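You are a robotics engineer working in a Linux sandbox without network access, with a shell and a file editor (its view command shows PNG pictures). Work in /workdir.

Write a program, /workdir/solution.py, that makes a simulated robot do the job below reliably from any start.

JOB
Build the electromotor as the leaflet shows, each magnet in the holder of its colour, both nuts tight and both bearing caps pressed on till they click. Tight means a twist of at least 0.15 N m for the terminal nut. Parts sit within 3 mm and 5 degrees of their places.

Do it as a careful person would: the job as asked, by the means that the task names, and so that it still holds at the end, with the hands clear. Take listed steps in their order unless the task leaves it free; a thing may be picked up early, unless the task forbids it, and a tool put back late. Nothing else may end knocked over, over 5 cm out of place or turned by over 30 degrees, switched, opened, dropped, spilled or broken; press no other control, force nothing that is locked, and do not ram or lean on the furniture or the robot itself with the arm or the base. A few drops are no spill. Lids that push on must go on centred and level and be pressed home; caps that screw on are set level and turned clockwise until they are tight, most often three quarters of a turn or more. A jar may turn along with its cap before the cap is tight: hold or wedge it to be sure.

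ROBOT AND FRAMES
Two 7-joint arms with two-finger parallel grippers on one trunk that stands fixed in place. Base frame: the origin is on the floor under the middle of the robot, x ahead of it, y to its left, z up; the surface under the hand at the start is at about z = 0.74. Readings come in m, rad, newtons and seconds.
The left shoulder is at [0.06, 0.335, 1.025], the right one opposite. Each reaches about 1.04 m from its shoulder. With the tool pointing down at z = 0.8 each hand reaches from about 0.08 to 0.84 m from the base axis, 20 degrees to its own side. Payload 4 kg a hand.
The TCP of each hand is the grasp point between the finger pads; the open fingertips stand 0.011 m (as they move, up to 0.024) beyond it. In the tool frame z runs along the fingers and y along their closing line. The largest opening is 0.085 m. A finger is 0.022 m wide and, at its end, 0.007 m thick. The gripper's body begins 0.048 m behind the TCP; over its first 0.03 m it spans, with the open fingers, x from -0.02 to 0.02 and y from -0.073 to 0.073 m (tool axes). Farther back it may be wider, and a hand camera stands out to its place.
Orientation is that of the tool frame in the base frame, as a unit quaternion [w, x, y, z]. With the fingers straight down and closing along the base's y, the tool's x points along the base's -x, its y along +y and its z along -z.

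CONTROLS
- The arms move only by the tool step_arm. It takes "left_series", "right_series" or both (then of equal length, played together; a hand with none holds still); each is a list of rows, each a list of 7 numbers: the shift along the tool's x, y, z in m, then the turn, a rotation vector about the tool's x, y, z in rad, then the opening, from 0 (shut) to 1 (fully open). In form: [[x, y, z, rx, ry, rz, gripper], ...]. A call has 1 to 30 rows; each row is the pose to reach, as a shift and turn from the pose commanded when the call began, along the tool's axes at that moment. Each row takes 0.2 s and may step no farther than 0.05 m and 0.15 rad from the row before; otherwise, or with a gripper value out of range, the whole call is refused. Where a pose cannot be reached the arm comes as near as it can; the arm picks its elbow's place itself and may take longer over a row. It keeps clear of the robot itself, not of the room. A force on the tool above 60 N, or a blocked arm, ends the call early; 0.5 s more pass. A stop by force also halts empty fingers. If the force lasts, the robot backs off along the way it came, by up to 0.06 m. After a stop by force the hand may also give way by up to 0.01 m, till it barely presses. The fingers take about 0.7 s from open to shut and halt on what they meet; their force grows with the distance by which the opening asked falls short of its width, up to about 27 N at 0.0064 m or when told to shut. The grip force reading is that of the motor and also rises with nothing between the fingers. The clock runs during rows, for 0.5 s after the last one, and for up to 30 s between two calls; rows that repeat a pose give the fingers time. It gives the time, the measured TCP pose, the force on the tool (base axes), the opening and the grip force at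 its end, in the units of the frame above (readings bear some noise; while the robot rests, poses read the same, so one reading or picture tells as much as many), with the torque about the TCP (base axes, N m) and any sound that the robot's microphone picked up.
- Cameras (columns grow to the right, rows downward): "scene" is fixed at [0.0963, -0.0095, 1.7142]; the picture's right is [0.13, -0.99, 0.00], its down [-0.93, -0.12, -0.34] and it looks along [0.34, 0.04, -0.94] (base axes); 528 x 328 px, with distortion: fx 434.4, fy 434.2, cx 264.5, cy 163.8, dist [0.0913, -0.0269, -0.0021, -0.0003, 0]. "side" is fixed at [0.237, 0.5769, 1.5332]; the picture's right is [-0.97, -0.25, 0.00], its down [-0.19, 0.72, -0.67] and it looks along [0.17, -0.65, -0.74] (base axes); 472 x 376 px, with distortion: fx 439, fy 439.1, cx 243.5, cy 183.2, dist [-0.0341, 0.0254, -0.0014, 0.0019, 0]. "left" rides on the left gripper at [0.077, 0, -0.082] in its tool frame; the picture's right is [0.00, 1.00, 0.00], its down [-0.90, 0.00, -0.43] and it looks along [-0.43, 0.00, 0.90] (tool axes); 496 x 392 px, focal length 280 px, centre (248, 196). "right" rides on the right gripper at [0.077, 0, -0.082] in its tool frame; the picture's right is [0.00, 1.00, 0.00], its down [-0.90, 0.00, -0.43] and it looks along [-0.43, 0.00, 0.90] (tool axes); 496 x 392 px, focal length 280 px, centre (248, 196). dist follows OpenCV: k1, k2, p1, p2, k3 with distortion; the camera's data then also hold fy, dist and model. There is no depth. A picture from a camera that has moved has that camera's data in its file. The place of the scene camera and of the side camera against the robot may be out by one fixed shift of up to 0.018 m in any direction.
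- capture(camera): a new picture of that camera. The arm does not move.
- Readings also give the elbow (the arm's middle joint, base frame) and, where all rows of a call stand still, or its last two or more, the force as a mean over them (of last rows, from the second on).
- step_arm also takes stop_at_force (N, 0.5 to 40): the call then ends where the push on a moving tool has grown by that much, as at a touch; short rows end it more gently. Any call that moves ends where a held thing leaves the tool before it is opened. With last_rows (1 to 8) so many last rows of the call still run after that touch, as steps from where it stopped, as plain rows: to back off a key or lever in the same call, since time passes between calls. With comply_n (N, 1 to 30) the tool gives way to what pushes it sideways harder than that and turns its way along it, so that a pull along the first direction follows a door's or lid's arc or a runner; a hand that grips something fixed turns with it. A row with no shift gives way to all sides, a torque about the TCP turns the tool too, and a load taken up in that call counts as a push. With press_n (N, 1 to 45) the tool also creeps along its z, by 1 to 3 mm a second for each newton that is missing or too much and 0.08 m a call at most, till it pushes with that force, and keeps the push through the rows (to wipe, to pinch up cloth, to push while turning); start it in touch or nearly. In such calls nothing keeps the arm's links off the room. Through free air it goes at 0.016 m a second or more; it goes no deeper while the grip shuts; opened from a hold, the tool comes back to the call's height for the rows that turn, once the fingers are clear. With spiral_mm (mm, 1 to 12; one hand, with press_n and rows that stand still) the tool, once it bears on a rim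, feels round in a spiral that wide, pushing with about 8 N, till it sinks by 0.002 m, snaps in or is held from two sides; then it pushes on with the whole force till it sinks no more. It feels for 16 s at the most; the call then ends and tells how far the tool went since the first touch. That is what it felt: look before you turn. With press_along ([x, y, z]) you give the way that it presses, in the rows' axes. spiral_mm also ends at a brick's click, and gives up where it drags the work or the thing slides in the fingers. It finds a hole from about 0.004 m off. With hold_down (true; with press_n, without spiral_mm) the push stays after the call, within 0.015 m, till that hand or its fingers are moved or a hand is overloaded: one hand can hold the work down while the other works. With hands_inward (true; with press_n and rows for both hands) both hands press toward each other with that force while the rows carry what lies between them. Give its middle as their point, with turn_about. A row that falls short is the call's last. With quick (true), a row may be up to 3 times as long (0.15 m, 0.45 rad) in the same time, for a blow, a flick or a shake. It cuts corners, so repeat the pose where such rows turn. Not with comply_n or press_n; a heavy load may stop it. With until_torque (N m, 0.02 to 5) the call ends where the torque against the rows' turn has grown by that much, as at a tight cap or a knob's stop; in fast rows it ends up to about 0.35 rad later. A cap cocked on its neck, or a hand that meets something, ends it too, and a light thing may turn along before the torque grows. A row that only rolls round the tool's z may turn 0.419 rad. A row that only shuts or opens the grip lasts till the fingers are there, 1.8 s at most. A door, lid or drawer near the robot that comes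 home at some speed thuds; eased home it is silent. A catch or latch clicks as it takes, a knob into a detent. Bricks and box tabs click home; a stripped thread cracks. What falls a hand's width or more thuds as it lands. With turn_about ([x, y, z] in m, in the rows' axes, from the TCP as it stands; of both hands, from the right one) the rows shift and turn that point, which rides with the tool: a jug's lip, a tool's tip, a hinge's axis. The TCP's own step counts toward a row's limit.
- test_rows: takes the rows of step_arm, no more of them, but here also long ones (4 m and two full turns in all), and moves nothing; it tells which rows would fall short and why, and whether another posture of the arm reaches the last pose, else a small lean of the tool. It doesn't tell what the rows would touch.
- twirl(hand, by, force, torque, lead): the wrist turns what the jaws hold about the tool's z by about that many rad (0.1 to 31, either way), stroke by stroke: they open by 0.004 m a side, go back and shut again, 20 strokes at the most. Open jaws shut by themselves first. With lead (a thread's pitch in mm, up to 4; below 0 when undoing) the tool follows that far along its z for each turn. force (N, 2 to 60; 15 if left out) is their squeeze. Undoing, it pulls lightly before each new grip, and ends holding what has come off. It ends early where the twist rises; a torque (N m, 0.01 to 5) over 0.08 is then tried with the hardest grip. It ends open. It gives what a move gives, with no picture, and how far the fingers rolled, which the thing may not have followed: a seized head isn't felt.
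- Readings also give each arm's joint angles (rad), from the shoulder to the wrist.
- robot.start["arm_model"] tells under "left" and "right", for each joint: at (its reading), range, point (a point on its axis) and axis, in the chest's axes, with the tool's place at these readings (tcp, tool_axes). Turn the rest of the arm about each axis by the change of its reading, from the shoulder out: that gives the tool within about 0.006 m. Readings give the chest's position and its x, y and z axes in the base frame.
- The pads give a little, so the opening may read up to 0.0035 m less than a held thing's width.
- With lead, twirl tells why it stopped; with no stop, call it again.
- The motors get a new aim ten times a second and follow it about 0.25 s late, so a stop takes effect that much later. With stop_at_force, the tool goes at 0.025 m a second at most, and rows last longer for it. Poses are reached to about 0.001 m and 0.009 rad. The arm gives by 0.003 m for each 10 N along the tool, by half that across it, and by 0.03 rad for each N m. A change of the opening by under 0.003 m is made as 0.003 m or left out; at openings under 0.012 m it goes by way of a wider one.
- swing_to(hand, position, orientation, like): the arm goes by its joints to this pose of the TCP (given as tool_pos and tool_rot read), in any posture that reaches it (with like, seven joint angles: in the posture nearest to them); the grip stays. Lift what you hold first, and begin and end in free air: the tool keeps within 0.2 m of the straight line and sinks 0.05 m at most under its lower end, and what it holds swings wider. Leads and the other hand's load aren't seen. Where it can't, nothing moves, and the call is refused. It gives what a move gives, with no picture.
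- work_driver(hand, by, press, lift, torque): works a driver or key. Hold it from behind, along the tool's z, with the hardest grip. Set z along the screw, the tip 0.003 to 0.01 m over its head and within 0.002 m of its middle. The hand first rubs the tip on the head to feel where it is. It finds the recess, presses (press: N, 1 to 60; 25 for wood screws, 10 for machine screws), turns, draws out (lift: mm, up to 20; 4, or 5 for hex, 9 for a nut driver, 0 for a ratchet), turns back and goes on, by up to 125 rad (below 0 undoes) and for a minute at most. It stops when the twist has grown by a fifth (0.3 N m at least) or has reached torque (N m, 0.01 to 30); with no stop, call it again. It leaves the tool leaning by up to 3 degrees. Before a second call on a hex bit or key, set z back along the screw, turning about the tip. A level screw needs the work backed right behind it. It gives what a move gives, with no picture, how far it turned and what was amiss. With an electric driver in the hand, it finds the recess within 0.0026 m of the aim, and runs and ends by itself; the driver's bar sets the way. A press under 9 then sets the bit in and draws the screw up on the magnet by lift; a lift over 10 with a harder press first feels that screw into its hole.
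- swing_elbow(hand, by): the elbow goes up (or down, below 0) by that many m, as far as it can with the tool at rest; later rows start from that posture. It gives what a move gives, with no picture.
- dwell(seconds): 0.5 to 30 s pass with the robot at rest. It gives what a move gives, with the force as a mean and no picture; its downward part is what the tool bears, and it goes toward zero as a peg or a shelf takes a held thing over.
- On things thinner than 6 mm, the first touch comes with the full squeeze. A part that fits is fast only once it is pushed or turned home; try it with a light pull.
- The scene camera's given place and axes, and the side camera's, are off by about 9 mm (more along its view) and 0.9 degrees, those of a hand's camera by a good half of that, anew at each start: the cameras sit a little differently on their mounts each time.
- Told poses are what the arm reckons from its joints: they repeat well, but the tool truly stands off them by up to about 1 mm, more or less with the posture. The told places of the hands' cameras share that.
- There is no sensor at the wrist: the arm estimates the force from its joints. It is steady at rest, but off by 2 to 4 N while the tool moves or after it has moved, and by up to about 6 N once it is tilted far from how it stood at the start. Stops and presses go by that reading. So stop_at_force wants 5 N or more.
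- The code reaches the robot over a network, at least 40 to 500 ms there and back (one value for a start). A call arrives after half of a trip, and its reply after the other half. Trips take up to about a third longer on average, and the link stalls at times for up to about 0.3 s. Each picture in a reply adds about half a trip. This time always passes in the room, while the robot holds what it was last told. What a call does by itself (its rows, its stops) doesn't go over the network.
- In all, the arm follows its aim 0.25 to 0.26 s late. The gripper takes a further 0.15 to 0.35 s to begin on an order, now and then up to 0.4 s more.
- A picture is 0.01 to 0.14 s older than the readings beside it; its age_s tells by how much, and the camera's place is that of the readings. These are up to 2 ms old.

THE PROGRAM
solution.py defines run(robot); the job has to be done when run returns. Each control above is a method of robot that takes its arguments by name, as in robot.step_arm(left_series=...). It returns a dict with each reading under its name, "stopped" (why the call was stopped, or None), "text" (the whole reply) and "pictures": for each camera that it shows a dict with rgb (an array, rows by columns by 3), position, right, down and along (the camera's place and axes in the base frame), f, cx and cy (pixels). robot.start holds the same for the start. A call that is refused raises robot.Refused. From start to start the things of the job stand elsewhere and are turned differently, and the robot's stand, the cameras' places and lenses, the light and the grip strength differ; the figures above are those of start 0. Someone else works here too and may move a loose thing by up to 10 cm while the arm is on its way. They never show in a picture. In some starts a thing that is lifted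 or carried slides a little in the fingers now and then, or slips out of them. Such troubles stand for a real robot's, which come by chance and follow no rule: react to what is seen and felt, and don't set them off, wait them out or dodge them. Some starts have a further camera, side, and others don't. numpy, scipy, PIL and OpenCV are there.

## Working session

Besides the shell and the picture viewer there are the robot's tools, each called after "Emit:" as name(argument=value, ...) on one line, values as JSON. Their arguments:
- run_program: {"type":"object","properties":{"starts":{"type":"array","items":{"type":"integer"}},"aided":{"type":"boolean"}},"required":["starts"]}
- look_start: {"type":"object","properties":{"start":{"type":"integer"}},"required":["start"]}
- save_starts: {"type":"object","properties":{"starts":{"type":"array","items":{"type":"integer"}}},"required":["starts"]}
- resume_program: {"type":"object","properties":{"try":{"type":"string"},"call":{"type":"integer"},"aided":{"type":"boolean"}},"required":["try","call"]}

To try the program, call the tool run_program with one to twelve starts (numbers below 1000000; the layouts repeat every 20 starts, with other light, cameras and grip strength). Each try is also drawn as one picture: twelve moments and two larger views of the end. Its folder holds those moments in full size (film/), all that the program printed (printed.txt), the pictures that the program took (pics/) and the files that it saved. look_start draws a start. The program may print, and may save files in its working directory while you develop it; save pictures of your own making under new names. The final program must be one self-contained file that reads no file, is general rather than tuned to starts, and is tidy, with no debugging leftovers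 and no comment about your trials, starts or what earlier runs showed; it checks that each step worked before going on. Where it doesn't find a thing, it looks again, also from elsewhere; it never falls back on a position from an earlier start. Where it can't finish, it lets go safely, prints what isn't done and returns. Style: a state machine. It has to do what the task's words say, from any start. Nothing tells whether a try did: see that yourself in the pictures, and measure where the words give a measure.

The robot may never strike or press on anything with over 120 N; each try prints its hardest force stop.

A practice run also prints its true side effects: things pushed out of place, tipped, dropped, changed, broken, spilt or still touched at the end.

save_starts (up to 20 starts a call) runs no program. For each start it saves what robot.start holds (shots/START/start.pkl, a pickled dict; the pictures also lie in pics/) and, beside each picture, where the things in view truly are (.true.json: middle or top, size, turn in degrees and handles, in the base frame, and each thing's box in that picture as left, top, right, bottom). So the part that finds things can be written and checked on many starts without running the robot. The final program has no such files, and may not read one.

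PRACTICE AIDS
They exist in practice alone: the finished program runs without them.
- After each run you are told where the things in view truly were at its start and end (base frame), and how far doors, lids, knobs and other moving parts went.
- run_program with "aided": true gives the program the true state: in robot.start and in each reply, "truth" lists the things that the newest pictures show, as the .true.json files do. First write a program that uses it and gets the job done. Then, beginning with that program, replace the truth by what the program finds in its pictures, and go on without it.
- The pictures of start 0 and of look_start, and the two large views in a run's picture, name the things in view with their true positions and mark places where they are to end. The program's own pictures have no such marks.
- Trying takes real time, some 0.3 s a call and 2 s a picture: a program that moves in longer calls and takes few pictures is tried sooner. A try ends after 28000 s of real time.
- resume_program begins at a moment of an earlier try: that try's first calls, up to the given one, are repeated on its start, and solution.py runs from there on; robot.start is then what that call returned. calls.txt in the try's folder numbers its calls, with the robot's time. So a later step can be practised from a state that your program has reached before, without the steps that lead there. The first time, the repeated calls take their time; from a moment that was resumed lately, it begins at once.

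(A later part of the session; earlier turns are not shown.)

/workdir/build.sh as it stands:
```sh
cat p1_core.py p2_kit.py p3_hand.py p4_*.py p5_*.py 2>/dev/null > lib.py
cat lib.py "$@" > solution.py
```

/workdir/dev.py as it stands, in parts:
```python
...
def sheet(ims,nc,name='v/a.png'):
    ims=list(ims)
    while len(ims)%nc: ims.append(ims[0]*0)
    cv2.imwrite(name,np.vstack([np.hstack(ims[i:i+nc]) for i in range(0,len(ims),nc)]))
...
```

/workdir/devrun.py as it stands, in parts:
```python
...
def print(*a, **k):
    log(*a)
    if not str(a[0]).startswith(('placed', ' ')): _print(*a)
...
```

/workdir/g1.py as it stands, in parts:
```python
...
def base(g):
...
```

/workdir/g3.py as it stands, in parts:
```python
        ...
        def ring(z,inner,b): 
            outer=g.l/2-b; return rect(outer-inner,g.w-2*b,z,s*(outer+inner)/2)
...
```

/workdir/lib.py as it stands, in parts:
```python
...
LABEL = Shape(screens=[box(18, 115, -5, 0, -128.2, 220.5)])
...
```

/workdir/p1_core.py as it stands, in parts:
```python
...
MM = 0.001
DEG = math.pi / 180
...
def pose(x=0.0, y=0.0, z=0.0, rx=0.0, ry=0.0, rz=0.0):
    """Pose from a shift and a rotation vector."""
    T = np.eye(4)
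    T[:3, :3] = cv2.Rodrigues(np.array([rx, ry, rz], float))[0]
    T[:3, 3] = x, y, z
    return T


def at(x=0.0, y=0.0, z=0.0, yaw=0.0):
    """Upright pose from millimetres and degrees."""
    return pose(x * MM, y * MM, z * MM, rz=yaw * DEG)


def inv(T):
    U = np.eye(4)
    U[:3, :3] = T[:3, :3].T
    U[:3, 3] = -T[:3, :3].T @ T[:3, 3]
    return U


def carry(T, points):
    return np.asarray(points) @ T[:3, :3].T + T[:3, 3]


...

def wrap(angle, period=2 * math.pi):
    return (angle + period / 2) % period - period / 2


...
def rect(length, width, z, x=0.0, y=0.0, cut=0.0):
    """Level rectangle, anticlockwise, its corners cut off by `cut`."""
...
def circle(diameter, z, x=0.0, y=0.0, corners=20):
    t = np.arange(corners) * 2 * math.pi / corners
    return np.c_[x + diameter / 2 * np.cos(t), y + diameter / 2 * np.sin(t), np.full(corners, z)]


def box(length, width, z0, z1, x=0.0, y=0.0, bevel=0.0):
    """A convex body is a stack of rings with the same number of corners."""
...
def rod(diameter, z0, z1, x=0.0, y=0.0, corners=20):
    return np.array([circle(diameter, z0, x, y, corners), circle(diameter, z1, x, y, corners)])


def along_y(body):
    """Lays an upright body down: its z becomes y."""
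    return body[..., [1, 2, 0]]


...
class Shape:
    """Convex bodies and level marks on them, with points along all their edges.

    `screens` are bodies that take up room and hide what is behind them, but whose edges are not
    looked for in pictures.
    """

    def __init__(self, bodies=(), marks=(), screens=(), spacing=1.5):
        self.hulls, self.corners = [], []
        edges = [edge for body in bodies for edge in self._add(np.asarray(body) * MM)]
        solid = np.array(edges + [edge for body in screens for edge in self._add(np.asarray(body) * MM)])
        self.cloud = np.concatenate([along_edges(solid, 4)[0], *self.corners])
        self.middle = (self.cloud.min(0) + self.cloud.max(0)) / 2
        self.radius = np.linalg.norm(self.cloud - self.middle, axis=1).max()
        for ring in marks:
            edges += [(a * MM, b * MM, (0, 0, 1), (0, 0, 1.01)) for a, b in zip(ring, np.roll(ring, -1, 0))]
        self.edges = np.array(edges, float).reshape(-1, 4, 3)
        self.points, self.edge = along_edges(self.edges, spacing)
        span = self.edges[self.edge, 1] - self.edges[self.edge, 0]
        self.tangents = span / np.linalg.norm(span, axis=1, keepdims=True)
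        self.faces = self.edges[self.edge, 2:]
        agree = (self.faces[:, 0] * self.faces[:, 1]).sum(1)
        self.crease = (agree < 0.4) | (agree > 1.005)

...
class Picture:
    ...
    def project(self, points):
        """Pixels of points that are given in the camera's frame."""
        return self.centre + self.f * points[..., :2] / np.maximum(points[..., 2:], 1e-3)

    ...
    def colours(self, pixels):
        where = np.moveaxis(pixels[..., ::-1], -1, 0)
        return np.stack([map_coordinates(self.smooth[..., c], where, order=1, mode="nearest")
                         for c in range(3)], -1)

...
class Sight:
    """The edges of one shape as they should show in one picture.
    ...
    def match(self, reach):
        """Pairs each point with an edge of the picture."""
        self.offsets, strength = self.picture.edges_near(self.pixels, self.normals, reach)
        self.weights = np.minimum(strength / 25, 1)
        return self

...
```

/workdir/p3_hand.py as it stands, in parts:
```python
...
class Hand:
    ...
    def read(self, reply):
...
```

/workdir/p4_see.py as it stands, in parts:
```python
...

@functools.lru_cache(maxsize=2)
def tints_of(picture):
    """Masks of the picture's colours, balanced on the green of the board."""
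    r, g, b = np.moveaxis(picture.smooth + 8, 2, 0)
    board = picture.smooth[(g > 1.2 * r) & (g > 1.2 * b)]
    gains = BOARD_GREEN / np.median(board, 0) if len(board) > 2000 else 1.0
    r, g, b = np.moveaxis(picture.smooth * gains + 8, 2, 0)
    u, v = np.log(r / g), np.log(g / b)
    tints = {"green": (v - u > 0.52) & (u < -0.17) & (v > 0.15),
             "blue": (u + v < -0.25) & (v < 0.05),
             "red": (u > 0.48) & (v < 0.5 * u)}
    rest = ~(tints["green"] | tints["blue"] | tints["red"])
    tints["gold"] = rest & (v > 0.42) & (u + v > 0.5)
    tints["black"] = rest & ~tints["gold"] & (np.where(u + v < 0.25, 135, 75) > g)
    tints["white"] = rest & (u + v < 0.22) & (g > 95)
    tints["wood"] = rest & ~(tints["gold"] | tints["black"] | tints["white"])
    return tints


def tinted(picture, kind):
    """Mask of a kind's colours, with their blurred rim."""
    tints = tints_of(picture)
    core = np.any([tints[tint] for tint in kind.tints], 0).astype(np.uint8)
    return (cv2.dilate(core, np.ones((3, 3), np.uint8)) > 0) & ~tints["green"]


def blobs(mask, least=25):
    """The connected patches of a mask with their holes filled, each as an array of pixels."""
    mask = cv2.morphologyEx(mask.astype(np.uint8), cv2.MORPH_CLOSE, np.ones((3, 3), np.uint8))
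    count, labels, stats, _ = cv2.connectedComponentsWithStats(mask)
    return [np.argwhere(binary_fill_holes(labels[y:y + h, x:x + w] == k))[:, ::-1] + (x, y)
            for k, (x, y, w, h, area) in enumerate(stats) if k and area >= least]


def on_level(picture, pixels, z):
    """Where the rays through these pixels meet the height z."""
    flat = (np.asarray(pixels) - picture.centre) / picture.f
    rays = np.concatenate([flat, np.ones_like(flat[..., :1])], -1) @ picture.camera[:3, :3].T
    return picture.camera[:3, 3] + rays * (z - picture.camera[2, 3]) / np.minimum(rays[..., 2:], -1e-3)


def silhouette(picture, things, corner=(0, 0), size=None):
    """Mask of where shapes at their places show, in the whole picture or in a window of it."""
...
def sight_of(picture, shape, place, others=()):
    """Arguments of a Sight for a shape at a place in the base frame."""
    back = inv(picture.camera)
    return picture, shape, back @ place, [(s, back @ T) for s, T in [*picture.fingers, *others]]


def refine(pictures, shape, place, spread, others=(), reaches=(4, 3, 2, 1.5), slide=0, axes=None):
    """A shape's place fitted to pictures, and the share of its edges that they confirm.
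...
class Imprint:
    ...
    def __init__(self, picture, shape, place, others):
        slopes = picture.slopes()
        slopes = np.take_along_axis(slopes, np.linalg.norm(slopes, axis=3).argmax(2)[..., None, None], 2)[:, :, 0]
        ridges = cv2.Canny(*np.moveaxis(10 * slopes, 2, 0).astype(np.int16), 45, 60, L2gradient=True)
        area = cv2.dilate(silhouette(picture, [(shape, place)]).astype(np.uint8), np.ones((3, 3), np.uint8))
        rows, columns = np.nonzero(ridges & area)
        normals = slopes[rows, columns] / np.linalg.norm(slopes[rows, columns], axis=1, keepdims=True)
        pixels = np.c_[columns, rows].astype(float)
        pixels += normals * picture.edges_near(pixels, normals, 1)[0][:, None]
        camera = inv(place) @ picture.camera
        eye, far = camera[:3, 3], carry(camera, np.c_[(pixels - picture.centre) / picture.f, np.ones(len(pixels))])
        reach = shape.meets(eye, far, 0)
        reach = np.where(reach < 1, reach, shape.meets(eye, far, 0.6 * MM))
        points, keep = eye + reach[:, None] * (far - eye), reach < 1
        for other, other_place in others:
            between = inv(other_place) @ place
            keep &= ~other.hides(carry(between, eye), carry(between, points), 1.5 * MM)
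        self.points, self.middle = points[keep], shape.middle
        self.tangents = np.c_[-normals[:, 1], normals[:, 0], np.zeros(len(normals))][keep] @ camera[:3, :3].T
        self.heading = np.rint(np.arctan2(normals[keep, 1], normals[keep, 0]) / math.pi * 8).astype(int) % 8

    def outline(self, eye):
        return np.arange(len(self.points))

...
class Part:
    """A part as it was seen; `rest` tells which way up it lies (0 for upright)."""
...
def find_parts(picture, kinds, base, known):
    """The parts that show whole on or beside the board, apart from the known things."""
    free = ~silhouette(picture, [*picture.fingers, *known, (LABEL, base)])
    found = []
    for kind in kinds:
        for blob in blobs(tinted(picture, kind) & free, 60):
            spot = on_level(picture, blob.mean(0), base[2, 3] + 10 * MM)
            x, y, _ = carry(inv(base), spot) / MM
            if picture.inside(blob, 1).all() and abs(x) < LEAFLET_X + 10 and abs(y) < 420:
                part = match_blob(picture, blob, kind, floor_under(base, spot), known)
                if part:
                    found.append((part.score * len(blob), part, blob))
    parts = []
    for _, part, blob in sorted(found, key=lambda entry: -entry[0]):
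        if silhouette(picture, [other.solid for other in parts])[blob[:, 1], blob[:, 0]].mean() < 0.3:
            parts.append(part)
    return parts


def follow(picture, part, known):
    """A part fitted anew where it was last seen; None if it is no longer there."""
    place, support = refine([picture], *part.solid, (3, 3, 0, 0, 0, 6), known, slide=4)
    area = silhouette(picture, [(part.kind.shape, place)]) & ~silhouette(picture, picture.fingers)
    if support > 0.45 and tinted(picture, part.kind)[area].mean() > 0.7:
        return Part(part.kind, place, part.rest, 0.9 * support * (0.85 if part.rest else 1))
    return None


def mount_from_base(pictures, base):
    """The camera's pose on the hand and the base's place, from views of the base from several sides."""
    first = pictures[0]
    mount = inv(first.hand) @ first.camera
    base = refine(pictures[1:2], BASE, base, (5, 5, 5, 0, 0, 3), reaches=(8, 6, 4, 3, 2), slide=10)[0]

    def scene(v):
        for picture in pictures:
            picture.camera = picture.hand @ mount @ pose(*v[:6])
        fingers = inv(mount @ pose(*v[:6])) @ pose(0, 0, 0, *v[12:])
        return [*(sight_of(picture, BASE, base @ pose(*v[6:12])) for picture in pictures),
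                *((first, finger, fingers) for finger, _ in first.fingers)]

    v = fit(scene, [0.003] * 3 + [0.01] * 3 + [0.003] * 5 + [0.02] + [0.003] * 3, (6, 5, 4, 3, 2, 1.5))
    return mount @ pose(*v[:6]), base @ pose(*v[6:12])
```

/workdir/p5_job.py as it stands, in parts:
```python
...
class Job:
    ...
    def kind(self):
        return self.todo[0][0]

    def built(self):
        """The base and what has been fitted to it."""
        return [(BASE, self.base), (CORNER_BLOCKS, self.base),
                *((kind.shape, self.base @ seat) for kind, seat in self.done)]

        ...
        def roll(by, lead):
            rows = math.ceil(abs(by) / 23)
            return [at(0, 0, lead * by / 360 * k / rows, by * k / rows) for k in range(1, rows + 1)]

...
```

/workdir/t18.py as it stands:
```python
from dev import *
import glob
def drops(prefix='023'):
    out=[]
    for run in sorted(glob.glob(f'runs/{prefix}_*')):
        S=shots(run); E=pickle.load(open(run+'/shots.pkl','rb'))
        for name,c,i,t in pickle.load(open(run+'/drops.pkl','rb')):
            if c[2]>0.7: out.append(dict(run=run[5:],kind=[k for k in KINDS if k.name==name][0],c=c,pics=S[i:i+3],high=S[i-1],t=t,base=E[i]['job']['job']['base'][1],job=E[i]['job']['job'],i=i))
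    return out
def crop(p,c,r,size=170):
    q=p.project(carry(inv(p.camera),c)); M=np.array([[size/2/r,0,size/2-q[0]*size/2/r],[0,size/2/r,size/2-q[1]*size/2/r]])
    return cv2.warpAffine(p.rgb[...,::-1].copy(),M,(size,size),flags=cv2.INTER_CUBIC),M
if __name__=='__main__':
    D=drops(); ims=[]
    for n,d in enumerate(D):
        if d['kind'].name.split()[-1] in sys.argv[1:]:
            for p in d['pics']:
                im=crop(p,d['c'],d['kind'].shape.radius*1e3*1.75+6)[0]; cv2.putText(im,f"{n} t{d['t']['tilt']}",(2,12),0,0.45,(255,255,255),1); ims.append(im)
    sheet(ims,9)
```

View /workdir/v/a.png

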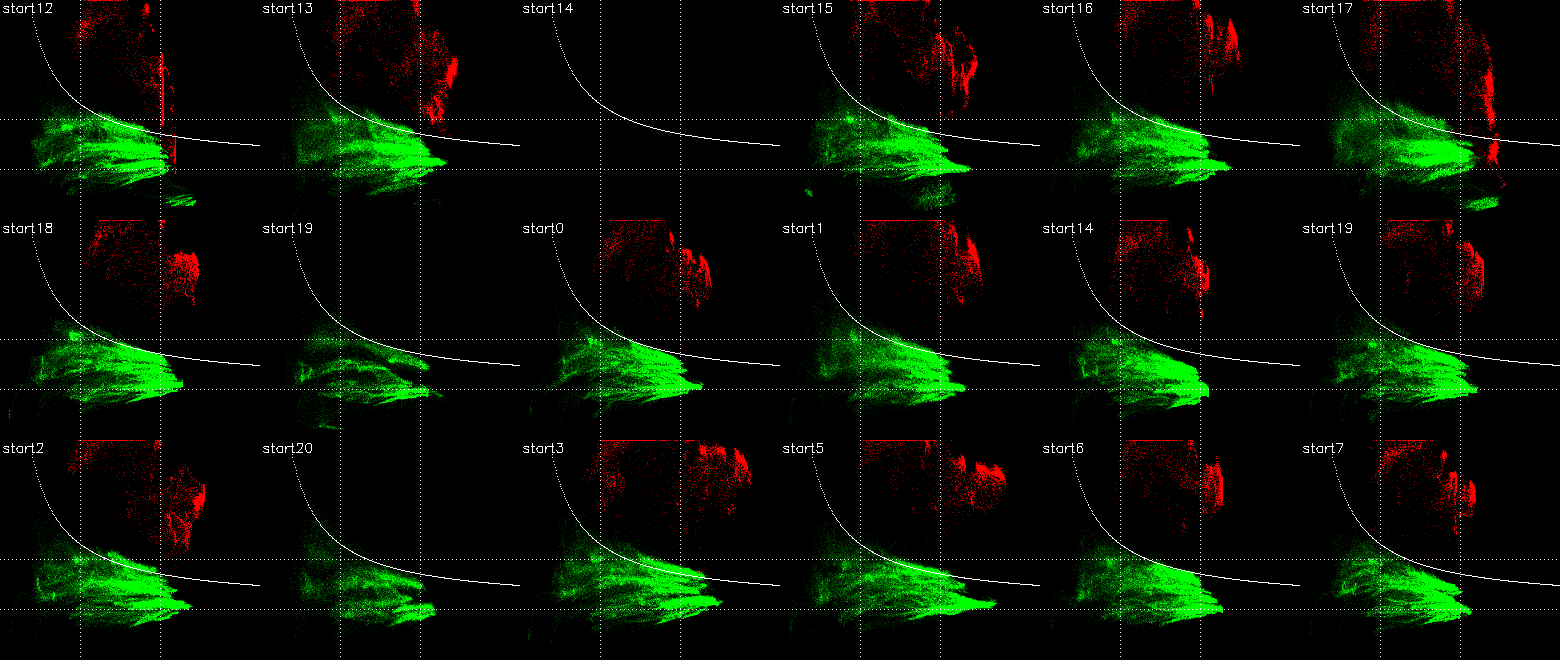

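```bash
cd /workdir && cp p1_core.py p1_core.v2.bak && cp p2_kit.py p2_kit.v2.bak && cp p4_see.py p4_see.v2.bak && cp p3_hand.py p3_hand.v2.bak && python3 - <<'E'
def sub(f,a,b):
    s=open(f).read(); assert s.count(a)==1,(f,a,s.count(a)); open(f,'w').write(s.replace(a,b))
f='p1_core.py'
sub(f,'''    """Convex bodies and level marks on them, with points along all their edges.

    `screens` are bodies that take up room and hide what is behind them, but whose edges are not
    looked for in pictures.
    """

    def __init__(self, bodies=(), marks=(), screens=(), spacing=1.5):
        self.hulls, self.corners = [], []
''','''    """Convex bodies and flat marks on them, with points along all their edges.

    `screens` are bodies that take up room and hide what is behind them, but whose edges are not
    looked for in pictures. `tints` names the shape's colours.
    """

    def __init__(self, bodies=(), marks=(), screens=(), tints="", spacing=1.5):
        self.hulls, self.corners, self.tints = [], [], set(tints.split())
''')
sub(f,'''            edges += [(a * MM, b * MM, (0, 0, 1), (0, 0, 1.01)) for a, b in zip(ring, np.roll(ring, -1, 0))]
''','''            normal = np.cross(ring[1] - ring[0], ring[2] - ring[1])
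            normal = normal / np.linalg.norm(normal)
            edges += [(a * MM, b * MM, normal, 1.01 * normal) for a, b in zip(ring, np.roll(ring, -1, 0))]
''')
sub(f,'''def wrap(angle''','''def tilt_of(T):
    return math.acos(np.clip(T[2, 2], -1, 1))


def wrap(angle''')
E
cat > p2_kit.py <<'E'


# ---------------------------------------------------------------- the kit (mm; z from a thing's foot)

PLATE_SIZE, PLATE_TOP = (129.0, 168.9), 16.0
BOARD_SIZE, BOARD_MIDDLE, BOARD_THICKNESS = (290.0, 600.0), (5.0, -10.0), 25.0
LEAFLET_X = 160.0
SOCKETS_Y = (55.0, -58.0)
STUD_X, PIN_X, BRUSH_Y = 44.0, 22.0, -38.0
HOLDER_X, HOLDER_Y = 26.0, 10.0


def base_shape():
    bodies, marks = [box(*PLATE_SIZE, 1, PLATE_TOP)], []
    screens = [box(67, 35, PLATE_TOP, 18.3, 0, HOLDER_Y)]
    for side in (1, -1):
        for y in SOCKETS_Y:
            bodies.append(box(8.8, 12.1, PLATE_TOP, 17.4, side * 19.6, y))
            marks.append(circle(5.1, 18.7, side * 20, y, 12))
        bodies += [box(15.8, 35.6, 30.1, 42.2, side * HOLDER_X, HOLDER_Y),
                   rod(6, PLATE_TOP, 38, side * STUD_X, BRUSH_Y, 12),
                   rod(3.4, PLATE_TOP, 24, side * PIN_X, BRUSH_Y, 12)]
        screens.append(box(15, 35, PLATE_TOP, 30.1, side * HOLDER_X, HOLDER_Y))
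    return Shape(bodies + [box(30.4, 18.4, PLATE_TOP, 30, 0, y) for y in SOCKETS_Y], marks, screens, spacing=2.0)


def fittings():
    """What is fixed on the base and the board, sorted by colour."""
    iron = [box(67, 35, PLATE_TOP, 30, 0, HOLDER_Y)]
    for y in SOCKETS_Y:
        iron += [box(30.4, 18.4, PLATE_TOP, 30, 0, y), box(48, 12, PLATE_TOP, 19, 0, y)]
    iron += [rod(3.4, PLATE_TOP, 24, x, BRUSH_Y, 8) for x in (-PIN_X, PIN_X)]
    return [Shape(screens=iron, tints="black white"),
            Shape(screens=[rod(6, PLATE_TOP, 38, x, BRUSH_Y, 8) for x in (-STUD_X, STUD_X)], tints="gold"),
            Shape(screens=[box(15.8, 35.6, 30, 42.2, -HOLDER_X, HOLDER_Y)], tints="red"),
            Shape(screens=[box(15.8, 35.6, 30, 42.2, HOLDER_X, HOLDER_Y)], tints="blue"),
            Shape(screens=[box(18, 115, -5, 0, -128.2, 220.5)], tints="black white wood gold")]


def post_shape():
    def prong(side):
        levels = [(35.9, 2.2, 0), (43.7, 2.2, 0), (47.2, 4.2, 0), (48, 4.7, 0.8)]
        return np.array([rect(12 - cut - inner, 12 - 2 * cut, z, side * (12 - cut + inner) / 2)
                         for z, inner, cut in levels])
    trunk = np.array([rect(21.4, 9.4, 0), rect(24, 12, 1.6), rect(24, 12, 36)])
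    return Shape([trunk, prong(1), prong(-1)], tints="white")


def brush_shape():
    holes = (7.5, -13.6), (5.5, 8.5)
    marks = [rect(13.6, 8.4, 12.3, -2.05), rect(9.3, 8.4, 12.3, 17.05),
             *(circle(width, 12, x, 0, 14) for width, x in holes), *(circle(width, 0, x, 0, 14)[::-1] for width, x in holes)]
    return Shape([box(44.1, 15.8, 0, 12, -0.45), box(1, 8, 12, 45, 22.3)], marks, [box(4, 8, 45, 50, 21)], "black gold")


def armature_shape():
    bodies = [rod(37.8, -5, 25, corners=24), rod(3.6, -71.6, 65.2, corners=12), rod(13.8, -46.6, -30.5),
              rod(17.8, 65.2, 71.8), rod(8.3, -50.4, -48.2, corners=12), rod(8.3, 45.3, 47.5, corners=12)]
    return Shape([along_y(body) for body in bodies], (), [along_y(rod(30, -12, 32))], "white black gold red wood")


def nut_shape():
    marks = circle(6.5, 14.1, corners=14), circle(6.5, 0, corners=14)[::-1]
    return Shape([rod(23.35, 4.4, 14.1, corners=32), rod(14, 0, 4.5)], marks, tints="red")


def cap_shape():
    return Shape([box(29.2, 17, 0, 12, bevel=0.6), rod(4.4, 12, 14, corners=12)], [rect(24.6, 12.6, 0)[::-1]], tints="gold")


def magnet_shape(colour):
    return Shape([box(10, 30, 0, 40, bevel=0.8)], [rect(8.2, 28.2, 40), rect(8.2, 28.2, 0)[::-1]], tints=colour)


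def standing(shape, *turns):
    """The poses in which a shape rests on a level top, its middle over the origin."""
    poses = [pose(rx=rx * DEG, ry=ry * DEG) for rx, ry in turns]
    return [pose(*-carry(T, shape.middle)[:2], -carry(T, shape.cloud)[:, 2].min()) @ T for T in poses]


class Kind:
    """A sort of part.

    `rests` lists how it may lie, upright first, and `twin` is the least
    turn in degrees that leaves the upright part as it was. `holds` lists grips from above: the
    fingertips' place on the part and the width between them. `lead` is the height over its seat
    at which it first meets something, and `push` the force in newtons that seats it.
    """

    def __init__(self, name, shape, rests, twin, holds, lead, push, stand=None):
        self.name, self.shape, self.rests = name, shape, standing(shape, (0, 0), *rests)
        self.twin, self.holds, self.lead, self.push, self.stand = twin, holds, lead, push, stand


BASE, FITTINGS = base_shape(), fittings()
PLATE = Shape(screens=[box(*PLATE_SIZE, 0, PLATE_TOP), *(box(30, 30, 0, 10, x, y) for x in (-60, 60) for y in (-80, 80))])
BOARD = Shape(screens=[box(*BOARD_SIZE, -BOARD_THICKNESS, 0, *BOARD_MIDDLE)])
LEAFLET = Shape(screens=[np.array([rect(200, 1000, -BOARD_THICKNESS, LEAFLET_X + 100), rect(10, 1000, 245, LEAFLET_X + 100)])])

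POST = Kind("bearing post", post_shape(), [(90, 0), (0, 90)], 180,
            [(at(0, 0, 22), 12), (at(0, 0, 22, 90), 24)], 14, 12)
BRUSH = Kind("brush holder", brush_shape(), [(90, 0), (-90, 0), (0, 90), (0, 221)], 360,
             [(at(-6, 0, 3), 16)], 22, 10)
NUT = Kind("terminal nut", nut_shape(), [(90, 0), (180, 0)], 30, [(at(0, 0, 7), 23.4)], 10, 5,
           Shape(screens=[rod(4, 0, 10)]))
ARMATURE = Kind("armature", armature_shape(), [], 360, [(at(0, 10, -6, 90), 38)], 18, 12,
                Shape(screens=[box(20, 8, -22, 4, 0, y) for y in (-58, 55)], tints="wood gold white"))
CAP = Kind("bearing cap", cap_shape(), [(90, 0), (0, 90), (180, 0)], 180, [(at(0, 0, 3, 90), 29), (at(0, 0, 6), 17)], 5, 10)
RED_MAGNET, BLUE_MAGNET = (
    Kind(colour + " magnet", magnet_shape(colour), [(90, 0), (0, 90)], 180,
         [(at(x, 0, 23), 30) for x in (-6, 6)], 12, 10, Shape(screens=[box(17, 37, 0, 6)], tints="wood gold white"))
    for colour in ("red", "blue"))
ARMATURE.rests = [at(z=22)]
KINDS = POST, BRUSH, NUT, ARMATURE, CAP, RED_MAGNET, BLUE_MAGNET

# The leaflet's steps in their order: a part and its seat on the base.
STEPS = [*((POST, at(0, y, PLATE_TOP)) for y in SOCKETS_Y[::-1]),
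         (BRUSH, at(-30.45, BRUSH_Y, PLATE_TOP)), (BRUSH, at(30.45, BRUSH_Y, PLATE_TOP, 180)),
         *((NUT, at(x, BRUSH_Y, 28)) for x in (-STUD_X, STUD_X)),
         (ARMATURE, at(0, 0, 54)),
         *((CAP, at(0, y, 60)) for y in SOCKETS_Y[::-1]),
         (RED_MAGNET, at(-HOLDER_X, HOLDER_Y, 30)), (BLUE_MAGNET, at(HOLDER_X, HOLDER_Y, 30))]
E
python3 - <<'E'
def sub(f,a,b):
    s=open(f).read(); assert s.count(a)==1,(f,a,s.count(a)); open(f,'w').write(s.replace(a,b))
f='/workdir/p4_see.py'
sub(f,"@functools.lru_cache(maxsize=2)","@functools.lru_cache(maxsize=4)")
sub(f,'''    return tints


def tinted(picture, kind):
    """Mask of a kind's colours, with their blurred rim."""
    tints = tints_of(picture)
    core = np.any([tints[tint] for tint in kind.tints], 0).astype(np.uint8)
    return (cv2.dilate(core, np.ones((3, 3), np.uint8)) > 0) & ~tints["green"]
''','''    tints["woodlike"] = rest & (u + v > 0.25) & (u + v < 1.15) & (r > 50)
    return tints


def grown(mask, pixels=1):
    return cv2.dilate(mask.astype(np.uint8), np.ones((2 * pixels + 1,) * 2, np.uint8)) > 0


def tinted(picture, shape):
    """Mask of a shape's colours, with their blurred rim."""
    tints = tints_of(picture)
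    return grown(np.any([tints[tint] for tint in shape.tints], 0)) & ~tints["green"]


def traces(picture, shape, base, known):
    """Masks of what has a shape's colours and is none of the known things, and of where it might hide."""
    known = [*known, *((fitting, base) for fitting in FITTINGS)]
    alike = [thing for thing in known if thing[0].tints & shape.tints]
    wooden = grown(silhouette(picture, [(PLATE, base)]) | ~silhouette(picture, [(BOARD, base)]), 2)
    coloured, tints = tinted(picture, shape), tints_of(picture)
    core = np.any([tints[tint] for tint in shape.tints], 0) & ~(wooden & tints["woodlike"])
    sure = grown(core) & coloured & ~grown(silhouette(picture, [*alike, *picture.fingers]), 2)
    return sure, ~sure & (coloured | silhouette(picture, [*known, *picture.fingers]))
''')
sub(f,"free = ~silhouette(picture, [*picture.fingers, *known, (LABEL, base)])\n    found = []","found = []")
sub(f,"blobs(tinted(picture, kind) & free, 60)","blobs(traces(picture, kind.shape, base, known)[0], 60)")
sub(f,"tinted(picture, part.kind)[area]","tinted(picture, part.kind.shape)[area]")
sub(f,"area = cv2.dilate(silhouette(picture, [(shape, place)]).astype(np.uint8), np.ones((3, 3), np.uint8))\n        rows, columns = np.nonzero(ridges & area)","rows, columns = np.nonzero((ridges > 0) & grown(silhouette(picture, [(shape, place)])))")
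sub(f,'''def mount_from_base''','''class Outline:
    """The patch that a part makes in a picture, near a spot; places of the part can be rated by it."""

    def __init__(self, picture, shape, spot, base, known):
        seen = carry(inv(picture.camera), spot)
        centre, reach = picture.project(seen), picture.f * (shape.radius + 8 * MM) / np.linalg.norm(seen)
        self.picture, self.shape, self.size = picture, shape, np.full(2, int(3.2 * reach))
        self.corner = np.rint(centre - self.size / 2)
        sure, maybe = traces(picture, shape, base, known)
        patch = np.zeros_like(sure)
        for blob in blobs(sure):
            if np.median(np.linalg.norm(blob - centre, axis=1)) < reach:
                patch[blob[:, 1], blob[:, 0]] = True
        self.patch, self.clear = (
            cv2.warpAffine(mask.astype(np.uint8), np.c_[np.eye(2), -self.corner], tuple(self.size.tolist())) > 0
            for mask in (patch, ~(patch | maybe)))
        self.centre = np.argwhere(patch).mean(0)[::-1] if patch.any() else centre

    def overlap(self, place):
        mask = silhouette(self.picture, [(self.shape, place)], self.corner, self.size)
        hit, spilt, whole = (np.count_nonzero(m) for m in (mask & self.patch, mask & self.clear, mask))
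        return hit / (np.count_nonzero(self.patch) + spilt + 0.1 * (whole - hit - spilt) + 1)


def solve(pictures, kind, spot, base, known):
    """A part that lies near a spot in any way at all, from pictures that show it from several sides."""
    shape, chance = kind.shape, np.random.default_rng(0)
    outlines = [Outline(picture, shape, spot, base, known) for picture in pictures]
    rays = [on_level(o.picture, o.centre, spot[2]) - o.picture.camera[:3, 3] for o in outlines]
    across = [np.eye(3) - np.outer(ray, ray) / (ray @ ray) for ray in rays]
    middle = np.linalg.solve(sum(across), sum(a @ picture.camera[:3, 3] for a, picture in zip(across, pictures)))
    pivot = pose(*shape.cloud.mean(0))

    def rated(place):
        return np.mean([outline.overlap(place) for outline in outlines]), place

    def climbed(best, step, tries):
        for _ in range(tries):
            nudge = pose(*chance.normal(0, step, 6) * [MM, MM, MM, 3 * DEG, 3 * DEG, 3 * DEG] * chance.integers(0, 2, 6))
            best = max(best, rated(best[1] @ pivot @ nudge @ inv(pivot)), key=first)
        return best

    turns = Rotation.random(700, random_state=chance).as_rotvec()
    crowd = [rated(pose(*middle, *turn) @ inv(pivot)) for turn in turns]
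    for keep, step, tries in (40, 5, 20), (14, 3, 40), (4, 1.5, 50):
        crowd = [climbed(best, step, tries) for best in sorted(crowd, key=first, reverse=True)[:keep]]
    flips = [pivot @ pose(0, 0, 0, *turn) @ inv(pivot) for turn in math.pi * np.eye(4, 3)]
    solids = [(BASE, base), *known]
    parts = []
    for flip in flips:
        for _, place in crowd:
            place = climbed(rated(place @ flip), 1.5, 40)[1]
            place, support = refine(pictures, shape, place, (3, 3, 3, 8, 8, 8), solids, (5, 4, 3, 2, 1.5))
            parts.append(Part(kind, place, 0, support * math.sqrt(rated(place)[0])))
    return max(parts, key=lambda part: part.score)


def first(entry):
    return entry[0]


def mount_from_base''')
E
sed -i 's/(CORNER_BLOCKS, self.base)/(PLATE, self.base)/' p5_job.py; sh build.sh
cat > t20.py <<'E'
from t18 import *
import time
D=drops(); ims=[]; sel=[int(a) for a in sys.argv[1:]] or range(len(D))
def known_of(d):
    j=d['job']; out=[]
    for e in j['stands'][1]: out.append((KINDS[e[1][0][1]].stand,e[1][1][1]))
    for e in j['loose'][1]:
        k=KINDS[e[2]]
        if np.linalg.norm(carry(e[3],k.shape.middle)-d['c'])>0.015 and e[5]>0.5: out.append((k.shape,e[3]))
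    return out
for n in sel:
    d=D[n]; t=time.time(); k=d['kind']; rng=np.random.default_rng(n)
    part=solve(d['pics'],k,d['c']+rng.normal(0,0.004,3),d['base'],known_of(d))
    tilt=tilt_of(part.place)/DEG if k is not ARMATURE else math.acos(part.place[2,1])/DEG
    err=np.linalg.norm(part.middle-d['c'])*1e3
    bad=abs(tilt-d['t']['tilt'])>6 and not (k is ARMATURE and abs(180-tilt-d['t']['tilt'])<6)
    print(n,k.name[-8:],'s%.2f'%part.score,'err %.1f'%err,'tilt %.0f/%d'%(tilt,d['t']['tilt']),'%.1fs'%(time.time()-t),'BAD' if bad or err>3 else '')
    for p in d['pics']:
        im,M=crop(p,d['c'],k.shape.radius*1e3*1.75+6,128); s=Sight(*sight_of(p,k.shape,part.place,[(BASE,d['base'])])).match(2)
        for q,o,w in zip(s.pixels,s.offsets,s.weights): cv2.circle(im,tuple(np.rint((M@np.r_[q,1])*16).astype(int)),12,(255,255,0) if w>0.25 and abs(o)<1 else (255,0,255),-1,cv2.LINE_AA,4)
        cv2.putText(im,f"{n}",(2,12),0,0.45,(255,255,255),1); ims.append(im)
sheet(ims,12)
E
python3 t20.py | paste - -
```

```text
0 ing post s0.86 err 1.2 tilt 90/90 2.3s 	1 ing post s0.78 err 1.1 tilt 90/90 2.4s 
2 h holder s0.80 err 0.5 tilt 0/0 2.5s 	3 h holder s0.68 err 0.4 tilt 118/119 2.1s 
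4 inal nut s0.87 err 0.8 tilt 179/180 1.9s 	5 inal nut s0.91 err 0.3 tilt 1/0 1.9s 
6 armature s0.62 err 1.7 tilt 67/112 3.7s 	7 ring cap s0.80 err 1.0 tilt 2/0 1.7s 
8 ring cap s0.86 err 0.9 tilt 177/180 1.6s 	9 d magnet s0.84 err 0.9 tilt 132/47 1.6s BAD
10 e magnet s0.82 err 1.2 tilt 180/0 1.5s BAD	11 ing post s0.80 err 0.9 tilt 90/90 2.5s 
12 ing post s0.82 err 0.7 tilt 67/66 2.4s 	13 h holder s0.87 err 1.1 tilt 42/42 2.4s 
14 h holder s0.77 err 1.0 tilt 0/0 2.3s 	15 inal nut s0.86 err 3.5 tilt 1/180 1.7s BAD
16 inal nut s0.90 err 0.7 tilt 180/180 1.8s 	17 armature s0.67 err 2.0 tilt 89/90 3.5s 
18 ring cap s0.80 err 2.5 tilt 91/90 1.5s 	19 d magnet s0.75 err 1.7 tilt 91/90 1.6s 
20 e magnet s0.70 err 0.5 tilt 90/90 1.6s 	21 ing post s0.78 err 0.5 tilt 90/90 2.3s 
22 ing post s0.81 err 0.6 tilt 90/90 2.4s 	23 h holder s0.72 err 0.7 tilt 90/90 2.5s 
24 h holder s0.68 err 1.1 tilt 90/90 2.4s 	25 inal nut s0.82 err 1.8 tilt 90/90 1.7s 
26 inal nut s0.92 err 1.1 tilt 2/0 2.0s 	27 armature s0.70 err 1.5 tilt 89/90 3.8s 
28 ring cap s0.87 err 1.1 tilt 3/0 1.7s 	29 ring cap s0.75 err 0.6 tilt 160/158 1.8s 
30 d magnet s0.80 err 0.6 tilt 90/90 1.6s 	31 e magnet s0.87 err 1.0 tilt 94/94 1.6s 
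32 ing post s0.80 err 0.6 tilt 90/90 2.4s 	33 h holder s0.59 err 0.9 tilt 89/90 2.5s 
34 h holder s0.72 err 1.2 tilt 133/132 2.5s 	35 inal nut s0.81 err 0.4 tilt 180/180 1.9s 
36 inal nut s0.84 err 1.0 tilt 179/180 2.0s 	37 armature s0.48 err 2.3 tilt 86/94 4.0s 
38 ring cap s0.86 err 1.0 tilt 1/0 1.7s 	39 ring cap s0.60 err 0.9 tilt 1/0 1.7s 
40 d magnet s0.78 err 1.0 tilt 87/90 1.5s 	41 e magnet s0.68 err 0.7 tilt 89/90 1.5s 
```

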